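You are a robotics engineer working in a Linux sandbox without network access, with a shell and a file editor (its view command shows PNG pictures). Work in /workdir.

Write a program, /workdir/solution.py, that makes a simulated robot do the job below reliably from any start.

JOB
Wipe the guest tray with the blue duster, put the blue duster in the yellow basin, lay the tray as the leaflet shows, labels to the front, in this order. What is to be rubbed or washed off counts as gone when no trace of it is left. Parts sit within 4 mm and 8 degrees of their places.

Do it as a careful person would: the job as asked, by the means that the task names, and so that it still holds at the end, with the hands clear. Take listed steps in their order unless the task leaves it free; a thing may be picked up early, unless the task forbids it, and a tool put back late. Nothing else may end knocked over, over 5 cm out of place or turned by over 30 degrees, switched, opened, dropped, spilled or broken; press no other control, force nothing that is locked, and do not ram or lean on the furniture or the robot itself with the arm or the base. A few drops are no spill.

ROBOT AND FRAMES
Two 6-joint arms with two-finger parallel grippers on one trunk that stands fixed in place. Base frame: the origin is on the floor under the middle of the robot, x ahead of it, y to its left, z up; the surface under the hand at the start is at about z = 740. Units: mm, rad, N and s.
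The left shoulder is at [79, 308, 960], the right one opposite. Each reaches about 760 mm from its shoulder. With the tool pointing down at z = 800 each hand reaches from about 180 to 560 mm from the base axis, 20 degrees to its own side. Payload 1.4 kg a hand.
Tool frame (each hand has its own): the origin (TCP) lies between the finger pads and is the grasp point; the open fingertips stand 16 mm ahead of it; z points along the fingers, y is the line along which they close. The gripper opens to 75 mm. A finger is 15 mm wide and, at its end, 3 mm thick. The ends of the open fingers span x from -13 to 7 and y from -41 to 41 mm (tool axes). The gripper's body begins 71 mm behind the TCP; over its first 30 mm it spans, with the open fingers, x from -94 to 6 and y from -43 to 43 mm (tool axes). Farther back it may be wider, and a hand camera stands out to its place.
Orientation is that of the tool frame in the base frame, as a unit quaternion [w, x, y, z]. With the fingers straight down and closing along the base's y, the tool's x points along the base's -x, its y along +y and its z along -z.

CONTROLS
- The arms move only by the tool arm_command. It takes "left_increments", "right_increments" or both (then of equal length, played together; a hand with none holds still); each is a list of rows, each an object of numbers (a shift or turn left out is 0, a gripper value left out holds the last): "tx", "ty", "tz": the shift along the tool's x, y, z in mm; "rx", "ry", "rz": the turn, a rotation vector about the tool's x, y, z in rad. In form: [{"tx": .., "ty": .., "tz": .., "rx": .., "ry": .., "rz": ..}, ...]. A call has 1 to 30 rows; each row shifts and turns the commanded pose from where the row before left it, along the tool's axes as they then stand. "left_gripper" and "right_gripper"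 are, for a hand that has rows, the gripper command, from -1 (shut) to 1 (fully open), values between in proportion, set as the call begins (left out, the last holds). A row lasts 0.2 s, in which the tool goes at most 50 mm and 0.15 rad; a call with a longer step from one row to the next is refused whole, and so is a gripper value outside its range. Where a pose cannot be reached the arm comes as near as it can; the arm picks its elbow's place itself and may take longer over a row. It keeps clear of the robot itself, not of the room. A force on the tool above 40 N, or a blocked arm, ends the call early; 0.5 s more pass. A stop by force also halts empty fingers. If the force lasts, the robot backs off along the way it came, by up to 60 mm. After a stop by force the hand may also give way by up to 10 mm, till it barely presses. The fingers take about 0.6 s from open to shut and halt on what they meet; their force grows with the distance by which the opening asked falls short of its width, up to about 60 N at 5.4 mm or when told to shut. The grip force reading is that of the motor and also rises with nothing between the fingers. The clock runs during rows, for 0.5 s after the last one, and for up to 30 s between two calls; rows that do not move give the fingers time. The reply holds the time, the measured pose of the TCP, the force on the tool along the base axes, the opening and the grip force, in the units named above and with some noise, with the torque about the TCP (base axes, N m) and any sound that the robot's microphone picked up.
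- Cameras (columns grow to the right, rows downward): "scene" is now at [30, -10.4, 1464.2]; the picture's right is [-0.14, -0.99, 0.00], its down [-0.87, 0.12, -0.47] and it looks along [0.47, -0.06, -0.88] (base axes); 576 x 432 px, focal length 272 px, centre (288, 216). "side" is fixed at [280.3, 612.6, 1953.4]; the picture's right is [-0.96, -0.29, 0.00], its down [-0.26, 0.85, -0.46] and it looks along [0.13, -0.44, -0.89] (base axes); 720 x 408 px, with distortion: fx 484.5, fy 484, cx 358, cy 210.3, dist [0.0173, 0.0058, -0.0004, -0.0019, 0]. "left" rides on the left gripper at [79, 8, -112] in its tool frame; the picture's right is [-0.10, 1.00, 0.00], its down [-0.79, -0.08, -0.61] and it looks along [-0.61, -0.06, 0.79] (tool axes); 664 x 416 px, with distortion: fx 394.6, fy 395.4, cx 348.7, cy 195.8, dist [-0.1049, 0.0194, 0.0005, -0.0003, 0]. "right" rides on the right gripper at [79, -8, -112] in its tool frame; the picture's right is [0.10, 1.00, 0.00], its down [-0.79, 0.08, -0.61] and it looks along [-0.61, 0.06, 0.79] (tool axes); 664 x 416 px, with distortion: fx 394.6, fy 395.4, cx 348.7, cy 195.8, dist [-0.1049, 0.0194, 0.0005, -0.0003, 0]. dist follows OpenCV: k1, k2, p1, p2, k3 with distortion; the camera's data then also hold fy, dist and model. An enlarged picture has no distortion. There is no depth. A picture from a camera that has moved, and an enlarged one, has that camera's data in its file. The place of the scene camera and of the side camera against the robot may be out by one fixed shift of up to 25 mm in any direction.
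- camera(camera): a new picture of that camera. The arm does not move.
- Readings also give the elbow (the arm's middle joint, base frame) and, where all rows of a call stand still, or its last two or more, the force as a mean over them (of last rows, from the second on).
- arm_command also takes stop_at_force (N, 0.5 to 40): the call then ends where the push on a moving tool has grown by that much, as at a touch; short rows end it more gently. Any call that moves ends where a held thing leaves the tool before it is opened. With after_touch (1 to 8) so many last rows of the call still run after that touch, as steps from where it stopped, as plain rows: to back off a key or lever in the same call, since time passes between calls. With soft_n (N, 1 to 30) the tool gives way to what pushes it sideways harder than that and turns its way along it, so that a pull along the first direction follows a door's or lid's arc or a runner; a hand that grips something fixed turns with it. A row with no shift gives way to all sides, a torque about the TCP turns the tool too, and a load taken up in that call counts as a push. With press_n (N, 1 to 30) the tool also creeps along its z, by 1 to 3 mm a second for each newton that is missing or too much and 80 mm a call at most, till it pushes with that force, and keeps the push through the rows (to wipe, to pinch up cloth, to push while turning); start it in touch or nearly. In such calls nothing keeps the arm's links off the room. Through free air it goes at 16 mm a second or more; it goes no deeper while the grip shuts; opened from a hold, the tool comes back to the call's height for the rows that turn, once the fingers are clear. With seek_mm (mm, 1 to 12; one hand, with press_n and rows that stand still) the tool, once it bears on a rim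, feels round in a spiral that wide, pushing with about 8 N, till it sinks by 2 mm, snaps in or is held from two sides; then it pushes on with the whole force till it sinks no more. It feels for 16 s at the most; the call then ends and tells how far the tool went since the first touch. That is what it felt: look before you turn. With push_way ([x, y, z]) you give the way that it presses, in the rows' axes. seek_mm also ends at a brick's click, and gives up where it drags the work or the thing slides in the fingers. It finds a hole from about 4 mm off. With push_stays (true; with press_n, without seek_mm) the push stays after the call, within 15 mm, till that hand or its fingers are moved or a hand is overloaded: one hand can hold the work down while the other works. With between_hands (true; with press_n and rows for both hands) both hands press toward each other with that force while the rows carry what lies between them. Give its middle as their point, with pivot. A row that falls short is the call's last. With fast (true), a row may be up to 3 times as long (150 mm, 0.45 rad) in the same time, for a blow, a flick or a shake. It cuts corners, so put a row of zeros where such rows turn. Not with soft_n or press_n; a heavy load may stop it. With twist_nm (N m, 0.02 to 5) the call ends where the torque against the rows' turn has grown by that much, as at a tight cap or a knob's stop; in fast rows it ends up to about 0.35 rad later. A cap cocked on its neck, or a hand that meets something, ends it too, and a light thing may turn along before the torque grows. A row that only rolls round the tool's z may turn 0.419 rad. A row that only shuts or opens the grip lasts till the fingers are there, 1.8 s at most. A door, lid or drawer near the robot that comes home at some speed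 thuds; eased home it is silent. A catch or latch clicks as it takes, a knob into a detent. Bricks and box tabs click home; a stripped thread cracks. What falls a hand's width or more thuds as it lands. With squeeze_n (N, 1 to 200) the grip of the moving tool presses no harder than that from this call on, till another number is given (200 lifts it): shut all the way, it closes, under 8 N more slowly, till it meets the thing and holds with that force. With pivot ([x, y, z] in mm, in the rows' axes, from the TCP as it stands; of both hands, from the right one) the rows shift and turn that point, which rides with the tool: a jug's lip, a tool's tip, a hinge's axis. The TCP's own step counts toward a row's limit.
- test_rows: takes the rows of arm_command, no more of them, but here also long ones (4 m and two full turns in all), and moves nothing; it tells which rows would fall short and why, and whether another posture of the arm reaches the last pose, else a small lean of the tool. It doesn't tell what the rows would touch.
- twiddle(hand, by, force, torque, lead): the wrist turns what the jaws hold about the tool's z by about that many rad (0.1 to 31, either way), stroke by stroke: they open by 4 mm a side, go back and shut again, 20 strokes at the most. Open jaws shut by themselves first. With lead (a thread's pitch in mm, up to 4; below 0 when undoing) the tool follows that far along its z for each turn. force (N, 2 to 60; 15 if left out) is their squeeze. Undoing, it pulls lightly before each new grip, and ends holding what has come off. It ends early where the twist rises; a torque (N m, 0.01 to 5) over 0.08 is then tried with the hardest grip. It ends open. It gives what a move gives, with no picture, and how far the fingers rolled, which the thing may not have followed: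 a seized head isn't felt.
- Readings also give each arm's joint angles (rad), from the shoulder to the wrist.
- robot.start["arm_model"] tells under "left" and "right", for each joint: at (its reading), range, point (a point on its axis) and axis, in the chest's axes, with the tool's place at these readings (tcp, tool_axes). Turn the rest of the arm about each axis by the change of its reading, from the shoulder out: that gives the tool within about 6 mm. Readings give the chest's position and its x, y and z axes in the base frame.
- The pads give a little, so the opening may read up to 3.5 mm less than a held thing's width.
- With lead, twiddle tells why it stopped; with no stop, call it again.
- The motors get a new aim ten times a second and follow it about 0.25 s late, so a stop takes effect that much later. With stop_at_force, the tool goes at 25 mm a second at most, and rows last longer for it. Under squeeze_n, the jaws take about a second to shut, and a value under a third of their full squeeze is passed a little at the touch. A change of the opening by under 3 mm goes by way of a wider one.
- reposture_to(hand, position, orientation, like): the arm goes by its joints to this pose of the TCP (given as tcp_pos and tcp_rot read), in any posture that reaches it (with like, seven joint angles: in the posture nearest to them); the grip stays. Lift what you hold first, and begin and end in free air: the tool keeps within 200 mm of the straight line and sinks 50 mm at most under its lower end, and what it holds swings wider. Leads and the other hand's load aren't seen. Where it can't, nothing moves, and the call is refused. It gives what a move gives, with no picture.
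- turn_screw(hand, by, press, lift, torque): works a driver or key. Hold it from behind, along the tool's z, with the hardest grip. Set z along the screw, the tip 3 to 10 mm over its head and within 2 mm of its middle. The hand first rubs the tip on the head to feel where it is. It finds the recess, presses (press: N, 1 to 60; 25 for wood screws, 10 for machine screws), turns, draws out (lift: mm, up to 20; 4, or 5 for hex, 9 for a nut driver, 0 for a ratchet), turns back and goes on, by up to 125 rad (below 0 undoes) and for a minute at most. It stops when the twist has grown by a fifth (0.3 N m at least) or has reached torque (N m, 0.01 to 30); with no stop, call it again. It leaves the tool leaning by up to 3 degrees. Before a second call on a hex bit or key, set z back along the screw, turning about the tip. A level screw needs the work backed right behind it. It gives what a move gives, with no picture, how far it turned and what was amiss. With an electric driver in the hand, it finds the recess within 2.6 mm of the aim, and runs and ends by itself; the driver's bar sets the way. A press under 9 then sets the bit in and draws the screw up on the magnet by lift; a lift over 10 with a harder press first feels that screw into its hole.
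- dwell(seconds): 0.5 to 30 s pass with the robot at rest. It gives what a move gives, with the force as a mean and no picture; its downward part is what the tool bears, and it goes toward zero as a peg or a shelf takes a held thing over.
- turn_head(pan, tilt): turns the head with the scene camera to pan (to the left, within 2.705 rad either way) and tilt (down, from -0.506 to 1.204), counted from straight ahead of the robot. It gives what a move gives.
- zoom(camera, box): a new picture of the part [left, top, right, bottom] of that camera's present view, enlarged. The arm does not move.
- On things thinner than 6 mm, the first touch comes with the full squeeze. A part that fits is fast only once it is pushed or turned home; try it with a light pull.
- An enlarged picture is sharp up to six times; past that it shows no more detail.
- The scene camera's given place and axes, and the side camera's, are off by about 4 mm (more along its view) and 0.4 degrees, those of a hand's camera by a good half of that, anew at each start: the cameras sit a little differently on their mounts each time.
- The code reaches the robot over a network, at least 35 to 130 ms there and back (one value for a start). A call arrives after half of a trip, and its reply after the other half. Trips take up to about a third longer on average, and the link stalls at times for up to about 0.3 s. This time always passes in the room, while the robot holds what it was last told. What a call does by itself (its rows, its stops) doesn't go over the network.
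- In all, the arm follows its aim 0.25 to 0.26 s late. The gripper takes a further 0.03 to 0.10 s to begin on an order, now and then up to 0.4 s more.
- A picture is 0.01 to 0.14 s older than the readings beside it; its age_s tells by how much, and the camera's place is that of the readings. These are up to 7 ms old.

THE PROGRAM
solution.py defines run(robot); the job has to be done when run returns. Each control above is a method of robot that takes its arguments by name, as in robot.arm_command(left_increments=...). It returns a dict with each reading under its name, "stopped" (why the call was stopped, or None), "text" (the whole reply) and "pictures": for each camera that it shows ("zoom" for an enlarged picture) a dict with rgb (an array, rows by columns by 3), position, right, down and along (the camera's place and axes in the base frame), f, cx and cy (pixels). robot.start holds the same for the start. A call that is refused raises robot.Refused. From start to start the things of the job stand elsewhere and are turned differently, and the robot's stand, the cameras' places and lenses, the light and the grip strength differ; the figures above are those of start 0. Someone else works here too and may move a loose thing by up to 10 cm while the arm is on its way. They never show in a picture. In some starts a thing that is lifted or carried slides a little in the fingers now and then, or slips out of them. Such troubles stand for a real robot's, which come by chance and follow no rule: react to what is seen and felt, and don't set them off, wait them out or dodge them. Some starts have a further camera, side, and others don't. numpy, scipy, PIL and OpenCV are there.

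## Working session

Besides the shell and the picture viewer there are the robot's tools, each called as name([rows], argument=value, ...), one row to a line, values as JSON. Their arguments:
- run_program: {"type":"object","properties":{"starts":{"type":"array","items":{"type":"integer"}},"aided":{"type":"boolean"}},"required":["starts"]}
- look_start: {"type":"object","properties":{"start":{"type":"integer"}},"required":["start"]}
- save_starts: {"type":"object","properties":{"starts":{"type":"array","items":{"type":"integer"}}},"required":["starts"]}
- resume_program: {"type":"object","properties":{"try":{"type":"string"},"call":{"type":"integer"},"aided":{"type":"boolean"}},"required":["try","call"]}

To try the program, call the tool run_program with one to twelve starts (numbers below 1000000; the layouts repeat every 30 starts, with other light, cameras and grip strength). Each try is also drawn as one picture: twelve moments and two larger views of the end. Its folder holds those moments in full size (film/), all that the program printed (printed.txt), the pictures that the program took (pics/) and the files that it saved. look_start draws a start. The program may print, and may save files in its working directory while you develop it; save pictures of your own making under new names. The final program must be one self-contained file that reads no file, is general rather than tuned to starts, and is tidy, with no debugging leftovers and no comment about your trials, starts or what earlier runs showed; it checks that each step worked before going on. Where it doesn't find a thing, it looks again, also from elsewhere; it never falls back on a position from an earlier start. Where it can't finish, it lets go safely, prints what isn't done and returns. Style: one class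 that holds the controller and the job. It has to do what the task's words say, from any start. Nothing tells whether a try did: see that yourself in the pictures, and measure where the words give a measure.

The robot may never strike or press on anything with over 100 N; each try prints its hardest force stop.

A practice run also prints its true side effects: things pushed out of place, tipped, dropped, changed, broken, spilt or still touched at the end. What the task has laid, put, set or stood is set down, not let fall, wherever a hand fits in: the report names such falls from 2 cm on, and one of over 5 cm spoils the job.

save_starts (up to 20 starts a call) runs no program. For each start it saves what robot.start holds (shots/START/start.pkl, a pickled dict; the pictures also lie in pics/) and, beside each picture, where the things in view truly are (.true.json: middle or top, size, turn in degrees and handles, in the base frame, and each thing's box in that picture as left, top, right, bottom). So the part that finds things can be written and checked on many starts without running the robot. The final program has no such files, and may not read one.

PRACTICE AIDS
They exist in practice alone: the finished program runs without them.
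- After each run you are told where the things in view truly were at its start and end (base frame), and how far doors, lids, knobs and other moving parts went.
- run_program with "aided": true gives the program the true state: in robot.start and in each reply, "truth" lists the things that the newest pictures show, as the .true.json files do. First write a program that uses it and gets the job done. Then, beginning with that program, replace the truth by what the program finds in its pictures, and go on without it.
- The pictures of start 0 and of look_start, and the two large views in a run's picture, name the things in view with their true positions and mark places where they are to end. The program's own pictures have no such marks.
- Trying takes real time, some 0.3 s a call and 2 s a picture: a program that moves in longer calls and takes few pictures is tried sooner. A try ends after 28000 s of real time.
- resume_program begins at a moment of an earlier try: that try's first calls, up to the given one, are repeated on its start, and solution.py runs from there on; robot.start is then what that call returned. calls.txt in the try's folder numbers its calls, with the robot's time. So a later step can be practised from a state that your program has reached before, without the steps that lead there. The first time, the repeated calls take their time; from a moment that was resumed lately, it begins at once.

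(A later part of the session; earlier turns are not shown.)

```bash
cd /workdir && cat dev/ctl_lay.py dev/ctl_job.py
```

```text
    # ------------------------------------------------------------ taking and putting

    def in_hand(self, arm):
        """The grasp that the arm has, in the form of grasps to choose from."""
        return Record(tools=true_tool(arm)[None], grips=arm.grip[None], widths=np.array([arm.gap]),
                      openings=np.array([arm.gap]), costs=np.zeros(1), leeway=1.0)

    def still_holds(self, arm):
        """Whether the fingers still rest on the thing; if not, its place is no longer known."""
        if slackened(arm):
            self.note(self.robot.dwell(seconds=1.5))
            if arm.gap < max(0.2 * arm.width, 1.6):
                forget(arm.held)
                arm.held.last, arm.held = None, None
            arm.width = arm.gap
        return arm.held is not None

    def approach(self, thing, move):
        """Brings the open hand over a thing, looking twice; returns how far that is from its planned pose."""
        arm, planned, turn = move.arm, thing.T, label_turns(thing)[0]
        self.calibrate(arm)
        top = top_of(thing.shape, planned)
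        for near in (False, True):
            if thing.T is None:
                return None
            tool, before = thing.T @ inv(planned) @ move.tool, thing.T
            if near:
                q = readings_for(arm, tool)
                arrived = joint_room(q) > -0.02 and self.travel(
                    arm, ascent(arm, q, underside(arm, q) + top + 22 - tool[2, 3])[-1], opening=move.opening)
            else:
                arrived = self.travel(arm, viewpoint(arm, middle_of(thing), self.obstacles(), tool))
            if (not arrived or not self.sight(arm, thing, 1.5 if near else 3.0) or self.disturbed
                    or thing.holder and move.kind != "borrow" and self.laid(thing)
                    or np.linalg.norm(thing.T[:3, 3] - before[:3, 3]) > (12 if near else 7)
                    or thing.T[:3, 2] @ planned[:3, 2] < 0.98 or abs(wrap(label_turns(thing)[0] - turn)) > 0.3):
                return None
        return thing.T @ inv(planned)

    def take(self, thing, move):
        """Closes the hand on a thing, and tells whether it has it."""
        arm, correction = move.arm, self.approach(thing, move)
        if correction is None:
            return False
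        tool, width = correction @ move.tool, 10.0 if thing is self.duster else move.width
        if thing is self.duster:
            self.line(arm, shifted(tool, -4 * UP), 60.0, free=False)
        elif self.lower(arm, tool, 70.0):
            self.settle(arm, tool, PAD, tolerances(2.2, 2.2, 0.05, 0.05), 3)
        if thing is self.duster or np.linalg.norm(apply(true_tool(arm), PAD) - apply(tool, PAD)) < 6:
            self.set_fingers(arm, 0.0, squeeze_n=thing.shape.squeeze)
            if 0.6 * width - 1 < arm.gap < width + 8:
                miss = inv(true_tool(arm)) @ tool
                arm.held, arm.width, arm.source, arm.known_grip = thing, arm.gap, thing.T, None
                arm.grip = pose(ry(rotvec(miss[:3, :3])[1]), miss[:3, 3] * [1, 0, 1]) @ move.grip
                return True
            self.set_fingers(arm, arm.gap + 10)
        self.rise(arm)
        self.disturbed = True
        return False

    def fit_grip(self, arm, view):
        """Finds in the hand's picture how the thing sits between the fingers, and whether it has slid there."""
        tool, shape = true_tool(arm), arm.held.shape
        T = tool @ (arm.grip if arm.known_grip is None else arm.known_grip)
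        axes = np.kron(np.eye(2), tool[:3, :3])
        near, wide = (fit(view, [Record(shape=shape, T=T)], view.screens[:-1], apply(tool, PAD), axes @ prior @ axes.T)
                      for prior in (spread(1.2, 1.2, 1.0, 0.012, 0.02, 0.02), spread(6, 1.5, 7, 0.02, 0.16, 0.03)))
        pads = apply(tool, PAD + np.outer([-0.5, 0.5], [0, arm.gap, 0]))
        slid = (wide.support > 0.65 * shape.crisp and wide.count > 0.75 * near.count
                and outweighs(wide, near, shape, 0.08)
                and clearance(pads, 0.0, [Record(shape=shape, T=wide.motion @ T)]) < 5)
        arm.held.T = (wide if slid else near).motion @ T
        arm.grip = inv(tool) @ arm.held.T
        if slid or arm.known_grip is None:
            arm.known_grip = arm.grip

    def inspect(self, arm, move):
        """Looks at the held thing and at its place; false if either is not as the move was planned for."""
        thing = arm.held
        holder = thing.holder if move.kind == "lay" and thing.holder is not self.tray else None
        if holder:
            self.unsettle(base_of(thing), 1.5)
        view = self.look(arm, holder)
        if thing is self.duster:
            return not self.disturbed
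        self.fit_grip(arm, view)
        change = between(move.target @ inv(move.grip), self.aim(thing, move) @ inv(arm.grip))
        return not self.disturbed and np.linalg.norm(change[:3]) < 12 and np.linalg.norm(change[3:]) < 0.2

    @staticmethod
    def aim(thing, move):
        """The move's target, after what has since been seen of the thing's holder and label."""
        if move.kind != "lay":
            return move.target
        home, turns = home_pose(thing), label_turns(thing)
        return home @ pose(rz(turns[0] if len(turns) == 1 else heading(inv(home) @ move.target)))

    def height(self, arm, move):
        """How far the held thing is above its seat."""
        return (true_tool(arm) @ arm.grip - self.aim(arm.held, move))[2, 3]

    def enter(self, arm, move, poses):
        """Leads the held thing into its close-fitting place along these poses, which count from its seat."""
        def tools():
            return self.aim(arm.held, move) @ poses @ inv(arm.grip)

        self.lower(arm, tools()[0])
        if not self.inspect(arm, move):
            return False
        self.settle(arm, tools()[0], arm.grip[:3, 3], tolerances(1.5, 1.5, 0.04, 0.025), 3)
        path = np.vstack([tool_line(a, b, 4.0, 0.04) for a, b in zip(tools(), tools()[1:])])
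        self.follow(arm, [reachable_part(arm, path)], 30.0, free=False)
        return True

    def insert(self, arm, move):
        """Takes the held thing past the rim of its place, by another corner each time that it catches."""
        depth = arm.held.holder.shape.height - arm.held.holder.shape.floor
        options = entries(arm, self.aim(arm.held, move), depth, self.obstacles())
        for poses in (options * 2)[:4]:
            if not self.enter(arm, move, poses) or not self.still_holds(arm):
                return False
            if self.height(arm, move) < max(depth - 8, 7):
                return True
            self.line(arm, shifted(true_tool(arm), (depth + 10 - self.height(arm, move)) * UP), free=False)
        return False

    def line_up(self, arm, move):
        """Holds the thing just above its seat, where nothing drags on it, and brings it to its place.

        If it fits closely in a holder that has slid on the tray, it draws that back. A cover is
        only held still, as its glass would lean rather than slide.
        """
        thing, lead = arm.held, arm.held.shape.lead
        any_turn = thing.shape.turns == ROUND and thing.label is None
        weights = tolerances(1.2, 2.0, 0.03, 0.1 if any_turn else 1 / thing.shape.radius)
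        if not lead:
            self.lower(arm, shifted(self.aim(thing, move), move.drop * UP) @ inv(arm.grip), 70.0)
        for step in range(5):
            if not self.still_holds(arm) or not self.inspect(arm, move):
                return False
            if thing.shape is COVER:
                break
            target = self.aim(thing, move)
            astray = (due_pose(thing) - target)[:3, 3] * [1, 1, 0]
            draws = lead and np.linalg.norm(astray) > 1.7 and step < 4
            aside = astray + unit(astray) * lead.play if draws else astray / 2
            tool = shifted(target, aside + move.drop * UP) @ inv(arm.grip)
            if self.settle(arm, tool, arm.grip[:3, 3], weights, 3) == 0 or step > 0 and not draws:
                break
        return self.height(arm, move) < move.drop + 4.5 and (true_tool(arm) @ arm.grip)[2, 2] > 0.994

    def put(self, move):
        """Carries the held thing to the move's target and sets it down; false if that did not come about."""
        arm, thing = move.arm, move.arm.held
        miss = between(true_tool(arm) @ arm.grip, move.target)
        if move.kind == "lay" and np.linalg.norm(miss[:3]) < 9 and np.linalg.norm(miss[3:]) < 0.3:
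            self.line(arm, shifted(true_tool(arm), (move.drop + miss[2]) * UP), 70.0, free=False)
            done = self.line_up(arm, move)
        else:
            q = readings_for(arm, move.target @ inv(arm.grip))
            level = underside(arm, q) + hover_height(move.target, thing.shape, self.obstacles())
            done = (joint_room(q) > -0.03 and self.travel(arm, ascent(arm, q, level)[-1])
                    and self.still_holds(arm) and self.inspect(arm, move))
            if done and move.kind == "lay":
                done = (not thing.shape.lead or self.insert(arm, move)) and self.line_up(arm, move)
            elif done:
                height = 3.0 if thing is self.duster else -1.0
                self.lower(arm, shifted(move.target, height * UP) @ inv(arm.grip), 55.0, free=False)
        if self.still_holds(arm) and done:
            self.let_go(arm, self.aim(thing, move), move.release)
        return done

    def let_go(self, arm, T, opening):
        """Opens the hand, lifts it off the thing that now stands at about T, and looks whether it does."""
        thing = arm.held
        miss = between(T, true_tool(arm) @ arm.grip) * [1, 1, 0, 0, 0, 1]
        self.set_fingers(arm, opening)
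        if arm.width + 4 < arm.gap < arm.opening - 5:
            self.set_fingers(arm, arm.gap - 3)
        arm.held, thing.strayed = None, thing.strayed and T is arm.source
        loosen_label(thing)
        self.correct(thing, twist(miss * (np.linalg.norm(miss) < 8), T[:3, 3]) @ T @ inv(thing.T), 2.0)
        if thing.holder:
            self.unsettle(base_of(thing))
        self.rise(arm, underside(arm, arm.q) + top_of(thing.shape, T) + 28 - true_tool(arm)[2, 3])
        self.sight(arm, thing, 2.0)

    def give_back(self, arm):
        """Lowers the held thing where it was taken from until it touches, and lets go."""
        for _ in range(3):
            q = readings_for(arm, arm.source @ inv(arm.grip), JOINT_LOW[2])
            level = underside(arm, q) + hover_height(arm.source, arm.held.shape, self.obstacles())
            if self.travel(arm, ascent(arm, q, level)[-1]):
                break
        if self.still_holds(arm):
            self.lower(arm, shifted(arm.source, 30 * UP) @ inv(arm.grip), free=False)
            self.lower(arm, shifted(arm.source, -UP) @ inv(arm.grip), 30.0, free=False, stop_at_force=6)
            self.let_go(arm, arm.source, arm.gap + 14)

    def hook(self, thing, move):
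        """Reaches behind or into a thing, with the shut fingers or with what they hold, and drags it nearer."""
        arm, planned = move.arm, thing.T
        fingers, press = ({}, 0.0) if arm.held else ({"opening": 0.0}, 12.0)
        self.calibrate(arm)
        above = ascent(arm, readings_for(arm, move.tool), top_of(thing.shape, planned) + 20)[-1]
        if (self.travel(arm, above, **fingers) and self.sight(arm, thing) and not self.disturbed
                and np.linalg.norm((thing.T - planned)[:3, 3]) < 8):
            start = shifted(move.tool, (thing.T - planned)[:3, 3])
            self.lower(arm, start, 60.0, free=False)
            for way in (0.1 * move.way, move.way):
                self.line(arm, shifted(start, way - press * UP), 45.0, free=False)
            self.disturbed = True
        self.rise(arm)

    def fetch(self, thing):
        """Drags a thing that is beyond the fingers' reach nearer with a long part, which is then laid again."""
        arm = nearest(self.arms, middle_of(thing))
        helpers = [part for part in self.standing(thing) if part.holder and part.shape.height > 70
                   and part.shape is not GLASS and radius_from(arm, middle_of(thing)) > 660]
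        for helper in sorted(helpers, key=lambda part: radius_from(arm, middle_of(part)) - part.shape.radius * 8):
            borrow = plan_borrow(arm, thing, helper, self.obstacles(thing, helper))
            if borrow:
                if self.take(helper, borrow):
                    load = Record(shape=helper.shape, grip=arm.grip, width=arm.gap)
                    if thing.T is not None and (move := plan_hook(arm, thing, self.obstacles(thing), load)):
                        self.hook(thing, move)
                    self.deliver(arm, Record(kind="lay"))
                return True
        return False

    def nudge(self, thing, move):
        """Slides a thing that the hand has closed on, with all that sits in it, to the move's target."""
        arm, start = move.arm, true_tool(move.arm)
        goal = shifted(move.target @ inv(thing.T) @ start, UP)
        self.line(arm, shifted(start, 0.15 * (goal - start)[:3, 3] + 2 * UP), 30.0, free=False)
        self.line(arm, goal, 50.0, free=False)
        self.settle(arm, goal, arm.grip[:3, 3], tolerances(1.2, 3.0, 0.05, 1 / thing.shape.radius), 3)
        self.let_go(arm, move.target, move.release)

    # ------------------------------------------------------------ laying the tray

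    def in_place(self, thing, slack=1.0):
        """Whether a part sits in its holder, and on the tray, as the leaflet shows, for all that is known."""
        if thing.T is None or thing.holder.T is None or thing.T[2, 2] < 0.995:
            return False
        miss = inv(home_pose(thing)) @ thing.T
        off_centre = np.linalg.norm(miss[:2, 3]) - (1 if thing.shape.lead else 0)
        astray = 0.0 if thing.shape is COVER else np.linalg.norm((thing.T - due_pose(thing))[:2, 3])
        turns = label_turns(thing)
        turn = 0.0 if len(turns) == ROUND else np.abs(wrap(turns - heading(miss))).min()
        return (max(off_centre, astray) < 2.7 * slack and abs(miss[2, 3]) < 3
                and turn < (0.03 if thing.shape.radius > 90 else 0.075) * slack)

    def ready(self, thing):
        """Whether the holder of a part is there to take it."""
        return thing.holder is self.tray or self.ready(thing.holder) and self.in_place(thing.holder, 6.0)

    def targets(self, thing):
        """The poses in which a thing would sit as the leaflet shows."""
        return (home_pose(thing) if self.ready(thing) else due_pose(thing)) @ pose(rz(label_turns(thing)))

    def deliver(self, arm, move):
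        """Lays what the arm holds in its place, or else sets it down where it can be taken anew."""
        thing = arm.held
        for attempt in range(6):
            if not self.still_holds(arm):
                return
            if self.disturbed:
                self.rise(arm)
                self.survey()
            picks, targets, obstacles, plan = self.in_hand(arm), self.targets(thing), self.obstacles(), None
            if move.kind == "lay" and attempt < 3 and self.ready(thing):
                plan = plan_lay([(arm, picks)], thing.shape, targets, obstacles)
            elif move.kind != "lay" and attempt == 0:
                plan = best_place(arm, thing.shape, picks, move.target[None], obstacles, False)
            if not plan or attempt > 0:
                rival = plan.cost if plan else np.inf
                plan = plan_aside(self.arms, arm, picks, thing, targets, obstacles, self.region, rival) or plan
            if not plan or self.put(plan):
                break
        if self.still_holds(arm):
            self.give_back(arm)

    def shift(self, thing, ready):
        """Makes the next move with a part, towards its place or else aside; false if none can be planned."""
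        targets, obstacles, move = self.targets(thing), self.obstacles(thing), None
        if self.in_place(thing, 10.0) and (self.riders(thing) or thing.holder is self.tray):
            move = plan_nudge(self.arms, thing, targets, obstacles)
        if not move and not (self.in_place(thing, 10.0) and self.riders(thing)):
            move = plan_move(self.arms, thing, targets, obstacles, self.region, ready)
        if move and move.kind == "hook":
            self.hook(thing, move)
        elif move and self.take(thing, move):
            if move.kind == "nudge":
                self.nudge(thing, move)
            else:
                self.deliver(move.arm, move)
        return move is not None

    def lay(self, thing):
        """One step towards having a part in its place: finding it, reading it, making room, or moving it."""
        thing.tries += 1
        if self.disturbed or thing.T is None:
            self.survey()
            self.search()
        for _ in range(2):
            if thing.T is not None and not label_known(thing):
                self.visit(thing, outlooks=label_outlooks(thing))
        if thing.T is None or not self.ready(thing) or self.in_place(thing, self.slack(thing)):
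            return
        settle_label(thing)
        home = Record(shape=thing.shape, T=home_pose(thing))
        loose = [part for part in self.standing(thing) if part.holder and not self.in_place(part, 6.0)]
        intruders = [part for part in loose if overlap(home, part)]
        if not self.in_place(thing, 10.0):
            intruders += self.riders(thing)
        if thing.tries % 3 == 0 and self.fetch(thing) or not intruders and self.shift(thing, True):
            return
        if not any(self.shift(part, False) for part in intruders or self.hindrances(thing, loose)):
            if not self.fetch(thing):
                self.visit(thing)
                thing.tries += 2

    def hindrances(self, thing, loose):
        """Those loose parts, next to a thing or to its place, without which it could be moved."""
        ends = np.array([middle_of(thing), home_pose(thing)[:3, 3]])
        near = sorted(loose, key=lambda part: np.linalg.norm(ends - middle_of(part), axis=1).min() - part.shape.radius)
        for group in [[part] for part in near[:3]] + [near[:4]]:
            if plan_move(self.arms, thing, self.targets(thing), self.obstacles(thing, *group), self.region):
                return group
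        return []

    def slack(self, thing):
        """How much a part may be out: least if others are yet to go into it, and more after each try."""
        return (0.75 if thing.holder is self.tray and not self.riders(thing) else 1.0) + min(thing.tries, 8) / 20

    def laid(self, thing):
        """Whether a part needs no more work."""
        return self.in_place(thing, self.slack(thing)) and (label_known(thing) or thing.tries > 4) or self.covered(thing)

    def covered(self, thing):
        """Whether a part is a glass under its cover, which moves only with its coaster."""
        return thing.shape is GLASS and bool(self.riders(thing))

    def waiting(self, count):
        """Those of the first parts that can be worked on now; one that has failed often goes last."""
        parts = [part for part in self.parts[:count]
                 if part.tries < 8 + count // 2 and self.ready(part) and not self.laid(part)]
        return sorted(parts, key=lambda part: part.tries // 4)

    def check_labels(self):
        """Looks from the front at those bottles in the stand whose turn the head has not made out."""
        for part in self.parts:
            if part.shape is BOTTLE and self.in_place(part, 4.0) and label_guess(part)[1] > 0.055:
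                self.visit(part, outlooks=(190 * UP - 190 * self.tray.T[:3, 1],))

    def lay_tray(self):
        """Lays the parts step by step, and checks all from the head after each step."""
        for count in LAYOUT_STEPS:
            while self.waiting(count):
                while parts := self.waiting(count):
                    self.lay(parts[0])
                self.survey()
                self.search()
                self.check_labels()

    # ------------------------------------------------------------ the job

    def work(self):
        """Does those steps of the job, in their order, that have not been done yet."""
        if (self.region is not None or self.first_survey()) and self.basin.T is not None:
            if self.wiped is None:
                self.wiped = self.wipe()
            if self.duster_in_basin() or self.stow_duster():
                self.lay_tray()

    def clear_hands(self):
        """Sets down what the hands hold, and takes them aside."""
        for arm in self.arms:
            if self.still_holds(arm):
                self.give_back(arm)
        for arm in self.arms:
            self.park(arm)

    def attempt(self, step):
        """Tells whether a step ran to its end. After one that broke off, arms and table are checked anew."""
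        try:
            step()
        except Exception as trouble:
            print(f"The step '{step.__name__}' broke off: {trouble!r}")
            for arm in self.arms:
                arm.command, arm.in_step = tool_pose(arm.side, arm.q + arm.sag), False
            self.disturbed = True
            return False
        return True

    def left_undone(self):
        if self.tray.T is None:
            return ["everything, as the tray was not found"]
        steps = [("wiping the tray", self.wiped), ("putting the duster in the basin", self.duster_in_basin())]
        steps += [(f"laying the {part.name}", self.in_place(part, 3.0 if self.covered(part) else 1.6))
                  for part in self.parts]
        return [step for step, done in steps if not done]

    def run(self):
        for _ in range(4):
            ended = self.attempt(self.work)
            self.attempt(self.clear_hands)
            if ended:
                break
        undone = self.left_undone()
        print("Not done: " + ", ".join(undone) if undone else "Done: tray wiped, duster in the basin, tray laid.")


def run(robot):
    GuestTray(robot).run()
```

```bash
cd /workdir && cat dev/plan.py
```

```text
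# ---------------------------------------------------------------- planning

PAD = np.array([-3.0, 0.0, 8.0])
LENS_AXIS = np.array([-0.61, 0.0, 0.79])
PARKED = np.array([2.35, 0.3, 1.6, 1.24, 0.0, 0.0])
TUCKED = np.array([1.9, -0.1, 1.8, 1.44, 0.0, 0.0])
CLEAR_HEIGHT = TABLE + 125
REGRASP_COST = 3.0

# The way of a thing's leading corner into a close-fitting place: how far it is short of its side of
# the place, the share of the play that it takes up there, its depth, and the share of the lean.
ENTRY = ((5, 0, -5, 1), (3, 0, 0, 1), (0, 0.8, 4.5, 1), (0, 0.8, 9, 0.9), (0, 0.8, 13, 0.4), (0, 0, 17, 0))


def clearance(points, radii, obstacles):
    """The least gap between each set of spheres and the obstacles, up to 40 mm."""
    gaps = np.full(points.shape[:-1], 40.0)
    radii = np.broadcast_to(radii, gaps.shape)
    for thing in obstacles:
        offset = points - middle_of(thing)
        near = np.einsum("...i,...i", offset, offset) < (thing.shape.radius + radii + 40) ** 2
        for body in thing.shape.solids if near.any() else ():
            gaps[near] = np.minimum(gaps[near], distance(points[near], body, thing.T) - radii[near])
    return gaps.min(-1)


def grasps(thing):
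    """Ways to take a thing: poses of the tool, widths between the pads, and costs."""
    tools, widths, costs = [], [], []
    for place in thing.shape.pinches:
        ways = rz(np.pi * (np.arange(24) / 12 if place.axis is None else np.array([0.5, 1.5]) - place.axis / 2))
        R = ways[:, None] @ ry(np.radians(np.arange(0, 360, 5)))
        poses = thing.T @ pose(R, (ways @ place.point)[:, None] - R @ PAD).reshape(-1, 4, 4)
        tools.append(poses[(poses[:, 2, 2] < -0.42) & (np.abs(poses[:, 2, 1]) < (0.75 if leans(thing.T) else 0.12))])
        widths += [place.width] * len(tools[-1])
        costs += list(place.cost + 2 * np.abs(tools[-1][:, 2, 1]))
    return np.vstack(tools), np.array(widths), np.array(costs)


def strained(arm, tools, widths, costs):
    """Grasps near these that are askew, and their poses once the thing has yielded to the fingers."""
    rng = np.random.default_rng(0)
    nearer = shifted(tools, 0.16 * towards(arm, tools[:, :3, 3]))
    promise = (tools[:, 2, 2] < -0.5) * (joint_room(readings_for(arm, nearer)) > 0) + 1e-3
    chosen = rng.choice(len(tools), 40000, p=promise / promise.sum())
    pitch, yaw, skew, high, aside = rng.uniform(-1, 1, (5, len(chosen)))
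    tools, yaw, skew, high, aside = tools[chosen], 0.45 * yaw ** 3, 0.5 * skew ** 5, 8 * high ** 2, 6 * aside ** 3
    places = apply(tools, PAD) + high[:, None] * UP + aside[:, None] * tools[:, :3, 0]
    square = tools[:, :3, :3] @ ry(0.045 * pitch)
    askew = rz(yaw) @ Rotation.from_rotvec(np.cross(tools[:, :3, 1], UP) * skew[:, None]).as_matrix() @ square
    costs = costs[chosen] + 1 + 6 * np.abs(yaw) + 10 * np.abs(skew) + high / 6 + np.abs(aside) / 4
    return pose(askew, places - askew @ PAD), pose(square, places - square @ PAD), widths[chosen], costs


def balk_costs(arm, tools):
    """What it costs that the arm has failed to get to poses like these, or to the same higher up."""
    return sum(2.5 * np.exp(-((tools - T)[:, :2, 3] ** 2).sum(1) / 40 ** 2
                            - ((tools - T)[:, :3, :3] ** 2).sum((1, 2)) / 0.42 ** 2) for T in arm.balked)


def reach_costs(arm, tools, rise, least=0.02):
    """How awkward these poses are for the arm, which also has to get that far above them."""
    room = np.minimum(*(joint_room(readings_for(arm, shifted(tools, z * UP))) for z in (0, rise)))
    tilt = np.arccos(np.clip(-tools[:, 2, 2], -1, 1))
    balked = balk_costs(arm, tools)
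    costs = 1.5 * tilt ** 2 + 1.5 * np.clip(1 - room / 0.25, 0, 1) ** 2 + balked
    return np.where((room > least) & (tilt < 1.17 - least) & (balked < 4), costs, np.inf)


def room_costs(arm, tools, widths, margins, obstacles, thing, ample=14.0, least=1.0):
    """How tight it is for the open hand around a thing at these poses, and the openings that suit.

    The margins rise; an opening suits only if the fingers can pass through all narrower ones.
    """
    q, costs, openings, blocked = readings_for(arm, tools), [], [], False
    obstacles = [other for other in obstacles if other is not PLATE]
    for margin, cost in margins:
        opening = np.minimum(widths + margin, FULL_OPENING)
        points, radii = arm_spheres(arm.side, q, tools, opening)
        gap, own = clearance(points, radii, obstacles), body_gap(arm.side, q, opening)
        over_table = points[..., 2] - radii - TABLE
        blocked |= (gap < least) | (over_table.min(1) < least + 0.5) | (clearance(points, radii, thing) < 0.5)
        blocked |= own < -2
        gap = np.minimum(gap, over_table[:, radii > 8].min(1))
        cost += 2.0 * np.clip(1 - gap / ample, 0, 1) ** 2 + 0.7 * np.maximum(4 - gap, 0) + np.maximum(9 - own, 0) / 2
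        costs.append(np.where(blocked, np.inf, cost))
        openings.append(opening)
    best = np.argmin(costs, 0), np.arange(len(tools))
    return np.array(costs)[best], np.array(openings)[best]


def sight_costs(arm, tools, point, obstacles):
    """What it costs at these poses that something stands between the hand's camera and a point."""
    rays = apply(tools, arm.mount[:3, 3]) - point
    return 1.5 * (clearance(point + np.linspace(0.15, 0.7, 8)[:, None] * rays[:, None], 0.0, obstacles) < 3)


def hover_height(T, shape, obstacles):
    """How far above the pose T a thing is safely clear of all low things next to that place."""
    points = apply(T, shape.skin[:, :3])
    tops = [top_of(other.shape, other.T) for other in obstacles
            if other is not PLATE and other.shape is not LEAFLET and clearance(points, 0.0, [other]) < 20]
    return max(tops + [points[:, 2].min()]) - points[:, 2].min() + 18


def pick_options(arm, thing, obstacles, askew=False):
    """The best grasps, square or askew, that this arm can take a thing with."""
    tools, widths, costs = grasps(thing)
    square = tools
    if askew and len(tools):
        tools, square, widths, costs = strained(arm, tools, widths, costs)
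    tips = apply(tools, hand_points(widths + 8)[:, HAND_SPHERES[:, 2] > 0])[..., 2].min(1) - 1.5
    rise = np.maximum(lowest(thing.shape, thing.T) + np.where(widths < 10, 7.0, 3.5) - tips, 0)
    tools, square = shifted(tools, rise[:, None] * UP), shifted(square, rise[:, None] * UP)
    costs = np.where(rise < 10, costs + rise / 6, np.inf)
    costs += reach_costs(arm, tools, 40.0)
    close = np.flatnonzero(np.isfinite(costs) & (tools[:, 0, 3] < 260))
    costs[close[body_gap(arm.side, readings_for(arm, tools[close]), widths[close] + 8) < -2]] = np.inf
    order = np.argsort(costs)[:np.isfinite(costs).sum()]
    openings, itself = np.zeros(len(costs)), [] if thing.shape is DUSTER else [thing]
    for batch in np.array_split(order, len(order) // 500 + 1)[:6]:
        tight, openings[batch] = room_costs(arm, tools[batch], widths[batch], ((8, 2), (14, 0.5), (24, 0)),
                                            obstacles, itself)
        costs[batch] += tight
        chosen = np.flatnonzero(np.isfinite(costs) & (openings > 0))
        if len(chosen) > 150:
            break
    return Record(tools=tools[chosen], grips=inv(square[chosen]) @ thing.T, widths=widths[chosen],
                  openings=openings[chosen], costs=costs[chosen], leeway=0.0)


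def move_with(arm, picks, k, **more):
    return Record(arm=arm, tool=picks.tools[k], grip=picks.grips[k], width=picks.widths[k],
                  opening=picks.openings[k], **more)


def best_place(arm, shape, picks, targets, obstacles, final):
    """The cheapest of these grasps and target poses, or nothing; a grasp once taken gets more leeway.

    A final place needs a good view. Where the fingers have no room, the thing is let go a little above.
    """
    drops = np.array([2.5, 5.5, 8.5, 11.5] if final and (shape is SOAP or picks.leeway) else [2.5 * final])
    pick, target, drop = (k.ravel() for k in np.indices((len(picks.costs), len(targets), len(drops))))
    tools = shifted(targets[target] @ inv(picks.grips)[pick], drops[drop, None] * UP)
    grazing = np.clip(0.55 + tools[:, 2, :3] @ LENS_AXIS, 0, 1)
    if final:
        grazing = 25 * np.clip(0.66 + tools[:, 2, :3] @ LENS_AXIS, 0, 1) if shape.lead else 5 * grazing
    costs = picks.costs[pick] + grazing + drop * (1.5 if shape.lead else 0.4)
    costs += reach_costs(arm, tools, hover_height(targets[0], shape, obstacles), 0.03 - 0.04 * picks.leeway)
    order = np.argsort(costs)[:np.isfinite(costs).sum()]
    best = None
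    for batch in np.array_split(order, len(order) // 120 + 1)[:16]:
        if not len(batch) or best and best.cost < costs[batch[0]] + 0.3:
            break
        tight, openings = room_costs(arm, tools[batch], picks.widths[pick[batch]], ((6, 0.6), (12, 0.2), (20, 0)),
                                     obstacles, [], least=1.5 - 3 * picks.leeway)
        if final and shape.lead:
            tight += sight_costs(arm, tools[batch], targets[0, :3, 3] + 35 * UP, obstacles)
        k = np.argmin(costs[batch] + tight)
        if costs[batch[k]] + tight[k] < (best.cost if best else np.inf):
            best = move_with(arm, picks, pick[batch[k]], cost=costs[batch[k]] + tight[k], release=openings[k],
                             target=targets[target[batch[k]]], drop=drops[drop[batch[k]]],
                             kind="lay" if final else "set aside")
    return best


def entry(lead, side, depth):
    """The poses, counted from its seat, that take a thing into a place of this depth by one side."""
    corner, way, lean = lead.corner * side[:3], lead.way * side[:3], lead.lean * side[:3] * side[3]
    return np.array([twist(np.r_[(taken * lead.play - short) * side[3] * way + max(depth - deep, 2.5) * UP,
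                                 share * np.cross(UP, lean)], corner) for short, taken, deep, share in ENTRY])


def entries(arm, target, depth, obstacles):
    """The entries that the arm can make with what it holds, the easiest first."""
    found = []
    for side in ((x, y, 0, scale) for x in (-1, 1) for y in (-1, 1) for scale in (1, 0.6, 0.1)):
        poses = entry(arm.held.shape.lead, np.array(side), depth)
        tools = target @ poses @ inv(arm.grip)
        cost = reach_costs(arm, tools, 0.0, -0.03).max() + 6 * (1 - side[3])
        if np.isfinite(cost):
            gap = clearance(*arm_spheres(arm.side, readings_for(arm, tools), tools, arm.gap), obstacles).min()
            found.append((cost + max(6 - gap, 0) / 2, poses))
    return [poses for _, poses in sorted(found, key=lambda option: option[0])]


def cheapest(moves):
    return min((move for move in moves if move), key=lambda move: move.cost, default=None)


def towards(arm, places):
    """The level way from these places to an arm's shoulder."""
    return ([60, 300 * arm.side, 0] - places) * [1, 1, 0]


def radius_from(arm, places):
    return np.linalg.norm(towards(arm, places), axis=-1)


def nearest(arms, place):
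    return min(arms, key=lambda arm: radius_from(arm, place))


def places_within(region, margin, step):
    """Places on the table that lie within a convex region, grown by a margin."""
    places = level_grid(SEARCH_AREA, step, TABLE).reshape(-1, 3)
    return places[(places[:, :2] @ region[:, :2].T + region[:, 2] < margin).all(1)]


def free_spots(giver, taker, shape, obstacles, region):
    """Roomy places on the table or the tray where one arm can leave a thing for another, or itself."""
    places = places_within(region, -10 - shape.radius / 5, 15)
    around = np.r_[[[0, 0, 12]], 25 * rz(np.arange(8) * np.pi / 4)[:, :, 0] + 30 * UP,
                   70 * rz(np.arange(8) * np.pi / 4)[:, :, 0] + 60 * UP]
    costs = sum(np.clip(1 - clearance(places[:, None] + point, 0.0, obstacles) / 30, 0, 1) for point in around) / 2
    for arm, far in ((giver, 450), (taker, 400)):
        costs += (np.maximum(radius_from(arm, places) - far, 0) + np.maximum(260 - radius_from(arm, places), 0)) / 80
    spots = []
    while len(spots) < 8 and np.isfinite(costs.min()):
        place = places[costs.argmin()]
        costs[np.linalg.norm(places - place, axis=1) < 20 + shape.radius / 3] = np.inf
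        spots.append(np.r_[place[:2], support_level(place, obstacles)])
    return spots


def stages_at(spot, shape, rest, obstacles):
    """The poses in which a thing can lie at a spot in this way, well apart from all else."""
    poses = flat(*spot, np.arange(24) * np.pi / 12) @ rest
    points = apply(poses, shape.skin[:, :3])
    points[..., 2] = np.maximum(points[..., 2], TABLE + 16)
    return poses[clearance(points, 0.0, obstacles) > 10]


def plan_lay(options, shape, targets, obstacles):
    return cheapest(best_place(arm, shape, picks, targets, obstacles, True) for arm, picks in options)


def onward_cost(arms, spot, staged, targets, obstacles):
    """What it costs to lay a thing from where it is staged; failing that, how far it is from upright."""
    options = [(arm, pick_options(arm, staged, obstacles)) for arm in arms]
    move = plan_lay(options, staged.shape, targets, obstacles)
    if move:
        return move.cost
    better = [stages_at(spot, staged.shape, rest, obstacles) for rest in staged.shape.rests
              if rest[2, 2] > staged.T[2, 2] + 0.5]
    righting = cheapest(best_place(arm, staged.shape, picks, stages, obstacles, False)
                        for arm, picks in options for stages in better if len(stages))
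    return 65 - 40 * staged.T[2, 2] + (min(righting.cost, 20) if righting else 25)


def plan_aside(arms, giver, picks, thing, targets, obstacles, region, rival=np.inf):
    """A move that sets a thing down where it can be taken anew and laid, if that beats the rival.

    A thing that has tumbled may need several such moves, each of which leaves it better placed.
    """
    spots = free_spots(giver, nearest(arms, targets[0, :3, 3]), thing.shape, obstacles, region)
    best = None
    for rest in (rest for rest in thing.shape.rests if rest[2, 2] > thing.T[2, 2] - 0.5):
        budget = 14 if rival > 20 or upright(rest) else 0
        for spot in spots:
            stages = stages_at(spot, thing.shape, rest, obstacles)
            for _ in range(4 if upright(rest) else 8):
                move = len(stages) and budget and best_place(giver, thing.shape, picks, stages, obstacles, False)
                if not move or move.cost + REGRASP_COST + 1 > rival:
                    break
                staged = Record(shape=thing.shape, T=move.target)
                move.cost += REGRASP_COST + onward_cost(arms, spot, staged, targets, obstacles)
                if move.cost < rival:
                    best, rival = move, move.cost
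                stages, budget = stages[np.linalg.norm(stages - move.target, axis=(1, 2)) > 0.6], budget - 1
    return best


def plan_move(arms, thing, targets, obstacles, region, ready=True):
    """The next move of a standing thing towards one of the targets; if it is not ready for them, aside."""
    for askew in (False, True):
        options = [(arm, pick_options(arm, thing, obstacles, askew)) for arm in arms]
        giver, picks = min(options, key=lambda option: option[1].costs.min(initial=np.inf))
        easiest = picks.costs.min(initial=np.inf)
        if easiest > 5 and not askew and (move := plan_hook(nearest(arms, middle_of(thing)), thing, obstacles)):
            return move
        direct = plan_lay(options, thing.shape, targets, obstacles) if ready and not askew else None
        rival = direct.cost if direct else np.inf
        if rival < easiest + REGRASP_COST + 1:
            return direct
        if len(picks.costs):
            return plan_aside(arms, giver, picks, thing, targets, obstacles, region, rival) or direct
    return None


def free_ways(arm, thing, obstacles):
    """The ways in which a low thing that is far from the arm can slide nearer, the best first."""
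    if top_of(thing.shape, thing.T) > TABLE + 42 or radius_from(arm, middle_of(thing)) < 530:
        return []
    inward = unit(towards(arm, middle_of(thing)))
    ways = [length * rz(angle) @ inward for length in (90, 50) for angle in (0, -0.4, 0.4, -0.8, 0.8)]
    skin, shares = apply(thing.T, thing.shape.skin[:, :3]) + 3 * UP, np.linspace(0.15, 1, 6)[:, None, None]
    return [way for way in ways if clearance(skin + shares * way, 0.0, obstacles).min() > 8]


def plan_hook(arm, thing, obstacles, load=None):
    """A move that reaches behind or into a thing and drags it nearer, with the shut fingers or a load."""
    if load is None:
        end, width = hand_points(0.0)[HAND_SPHERES[:, 2] > -15], 0.0
        tilts, spins = np.arange(0.2, 0.95, 0.12), np.arange(-1.6, 1.7, 0.8)
    else:
        end, width = apply(load.grip, load.shape.skin[::2, :3]), load.width
        tilts, spins = np.arange(0.5, 1.15, 0.08), [0]
    for way in free_ways(arm, thing, obstacles):
        moves = []
        for R in (rz(np.arctan2(-way[1], -way[0])) @ ry(np.pi - tilt) @ rz(spin) for tilt in tilts for spin in spins):
            points = end @ R.T
            over_middle = np.r_[middle_of(thing)[:2], TABLE + 9] - points[points[:, 2].argmin()]
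            places = over_middle - np.outer(range(0, 120, 5), unit(way))
            place = places[np.argmax(clearance(places[:, None] + points, 2.0, [thing]) > 0)]
            tools = pose(R, place + np.linspace(0, 1, 5)[:, None] * way)
            cost = reach_costs(arm, tools, 30.0).max()
            if np.isfinite(cost) and clearance(apply(tools, end), 0.0, obstacles).min() > 8:
                cost += room_costs(arm, tools, np.full(5, width), ((0, 0),), obstacles, [], least=3.0)[0].max()
                if np.isfinite(cost):
                    moves.append(Record(arm=arm, tool=tools[0], way=way, cost=cost, kind="hook"))
        if moves:
            return cheapest(moves)
    return None


def plan_borrow(arm, thing, helper, obstacles):
    """A move that takes a long part in such a way that the arm can hook a far thing with it."""
    picks = pick_options(arm, helper, obstacles + [thing])
    for k in np.argsort(picks.costs + apply(picks.grips, [0, 0, 0])[:, 2] / -20)[:24:2]:
        if plan_hook(arm, thing, obstacles, Record(shape=helper.shape, grip=picks.grips[k], width=picks.widths[k])):
            return move_with(arm, picks, k, kind="borrow")
    return None


def plan_nudge(arms, thing, targets, obstacles):
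    """A move that slides a holder, with what sits in it, to the target that is nearest to it."""
    target = min(targets, key=lambda T: np.linalg.norm(between(thing.T, T)[3:]))
    move = plan_lay([(arm, pick_options(arm, thing, obstacles)) for arm in arms], thing.shape, target[None], obstacles)
    if move:
        move.kind = "nudge"
    return move


def viewpoint(arm, point, obstacles, tool=None, outlooks=(380 * UP,)):
    """Readings at which the hand is above all things and its camera sees a point, or nothing.

    They are near to those of a tool pose, if that is given; else the camera is near to an outlook,
    which is counted from the point.
    """
    swing = np.arctan2(point[1] - 300 * arm.side, point[0] - 60)
    R = [rz(swing + turn) @ ry(np.pi - tilt) for tilt in (-0.3, 0, 0.3, 0.6) for turn in np.arange(-2, 2.1, 0.5)]
    if tool is not None:
        R += [rot(share * np.cross(tool[:3, 2], -UP) + turn * UP) @ tool[:3, :3]
              for share in (0, 0.3, 0.6, 1.0) for turn in (0, -0.4, 0.4, -0.9, 0.9)]
    R = np.array(R)
    seen = arm.mount[:3, 3] + np.outer([190, 230, 270, 310, 350, 400, 460], [-0.39, 0.0, 0.92])
    tools = pose(R[:, None], point - np.einsum("rij,dj->rdi", R, seen)).reshape(-1, 4, 4)
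    q = readings_for(arm, tools)
    tools, q = tools[joint_room(q) > 0.04], q[joint_room(q) > 0.04]
    if not len(q):
        return None
    if tool is None:
        costs = np.linalg.norm(apply(tools, arm.mount[:3, 3])[:, None] - point - outlooks, axis=-1).min(1) / 60
    else:
        costs = (np.linalg.norm(np.nan_to_num(q - readings_for(arm, tool)), axis=1)
                 + np.linalg.norm(tools[:, :3, 3] - point, axis=1) / 100)
    points, radii = arm_spheres(arm.side, q, tools, arm.gap)
    costs += 4 * np.maximum(0.8 - q[:, 2], 0) + np.maximum(CLEAR_HEIGHT - (points[..., 2] - radii).min(1), 0) / 8
    gaps = np.minimum(clearance(points, radii, obstacles), body_gap(arm.side, q, FULL_OPENING) + 8)
    return q[np.argmin(costs + balk_costs(arm, tools) + np.maximum(20 - gaps, 0))]


def plan_rub(arm, places, obstacles):
    """The cheapest turn of the tool in which the shut hand can pass over all these places."""
    swing = np.arctan2(places[:, 1].mean() - 300 * arm.side, places[:, 0].mean() - 60)
    best = Record(cost=np.inf)
    for tilt in np.arange(-0.3, 0.95, 0.15):
        for spin in np.arange(-1.6, 1.7, 0.4):
            tools = pose(rz(swing) @ ry(np.pi - tilt) @ rz(spin), places)
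            cost = reach_costs(arm, tools, 30.0).max() + 0.1 * abs(spin)
            if cost < best.cost:
                cost += room_costs(arm, tools, np.full(len(tools), 10.0), ((0, 0),), obstacles, [], 28.0)[0].max()
                best = min(best, Record(cost=cost, R=tools[0, :3, :3]), key=lambda option: option.cost)
    return best


def moving_spheres(arm, q):
    """The spheres of an arm at these readings, with what it holds."""
    tool = true_tool(arm, q)
    points, radii = arm_spheres(arm.side, q, tool, arm.gap)
    if arm.held is None:
        return points, radii
    skin = apply(arm.grip, arm.held.shape.skin[::2, :3])
    return np.concatenate([points, apply(tool, skin)], -2), np.r_[radii, np.ones(len(skin))]


def underside(arm, q):
    points, radii = moving_spheres(arm, q)
    return (points[..., 2] - radii).min(-1)


def reachable_part(arm, tools, least_elbow=JOINT_LOW[2] - 0.03):
    """The readings for a run of poses, as far as the arm can follow it."""
    path = readings_for(arm, tools, least_elbow)
    return path[np.cumsum(joint_room(path + [0, 0, 0.1, 0, 0, 0]) < 0) == 0]


def raised(arm, path, level=CLEAR_HEIGHT):
    """The path with the arm lifted at the shoulder wherever the hand or its load is below the level."""
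    path = path.copy()
    for _ in range(3):
        lever = radius_from(arm, true_tool(arm, path)[:, :3, 3])
        path[:, 1] -= np.maximum(level - underside(arm, path), 0) / np.maximum(lever, 200)
    return path


def ascent(arm, q, level=CLEAR_HEIGHT):
    """A path from these readings as straight up as can be, until hand and load are above the level."""
    tool = true_tool(arm, q)
    height = max(level - underside(arm, q), 0)
    upward = tool_line(tool, shifted(tool, height * UP), 10.0, 0.1)
    path = np.vstack([q, reachable_part(arm, upward, np.clip(q[2], JOINT_LOW[2], 0.7))])
    return np.vstack([path, raised(arm, path[-1:], level)])


def route(arm, start, goal, obstacles):
    """A path of readings that goes up, over all low things and round the tall ones, and down."""
    up, down = ascent(arm, start), ascent(arm, goal)[::-1]
    start, goal = up[-1], down[0]
    ends = clearance(*moving_spheres(arm, np.array([start, goal])), obstacles).min()
    first, last = (np.r_[q[0], TUCKED[1:5], q[5]] for q in (start, goal))
    paths, gaps = [], []
    for stops in ([], [(start + last) / 2], [(first + goal) / 2], [first], [last], [first, last]):
        stops = [start] + stops + [goal]
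        paths.append(raised(arm, np.vstack([joint_line(a, b, int(np.abs(b - a).max() / 0.05) + 1)
                                            for a, b in zip(stops, stops[1:])])))
        gaps.append(clearance(*moving_spheres(arm, paths[-1]), obstacles).min())
        if gaps[-1] > min(25, ends - 2):
            break
    return up, paths[np.argmax(gaps)], down


def paced(side, path, speed):
    """The path, after its first point, in steps of one row each that start and end gently."""
    tools = tool_pose(side, path)
    turns = Rotation.from_matrix(tools[1:, :3, :3] @ np.swapaxes(tools[:-1, :3, :3], 1, 2)).magnitude()
    lengths = np.max([np.linalg.norm(np.diff(tools[:, :3, 3], axis=0), axis=1), 330 * turns,
                      330 * np.abs(np.diff(path, axis=0)).max(1)], axis=0)
    gone = np.r_[0, np.cumsum(lengths + 1e-6)]
    count = int(gone[-1] / (0.2 * speed) + 1.8)
    steps = np.minimum(np.minimum(np.arange(count), np.arange(count)[::-1]) + 1, 2)
    marks = gone[-1] * np.cumsum(steps) / steps.sum()
    return np.array([np.interp(marks, gone, column) for column in path.T]).T


def aims_for(arm, path):
    """What to command so that the soft joints follow a path: each that moves is led by its friction."""
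    anchor, way, aims = arm.q, np.zeros(6), []
    for q in path:
        moves = np.abs(q - anchor) > 0.0015
        way, anchor = np.where(moves, np.sign(q - anchor), way), np.where(moves, q, anchor)
        aims.append(anchor + arm.sag + way * (FRICTION + BACKLASH) + np.abs(way) * arm.play)
    return np.clip(aims, JOINT_LOW - 0.03, JOINT_HIGH + 0.03), way
```

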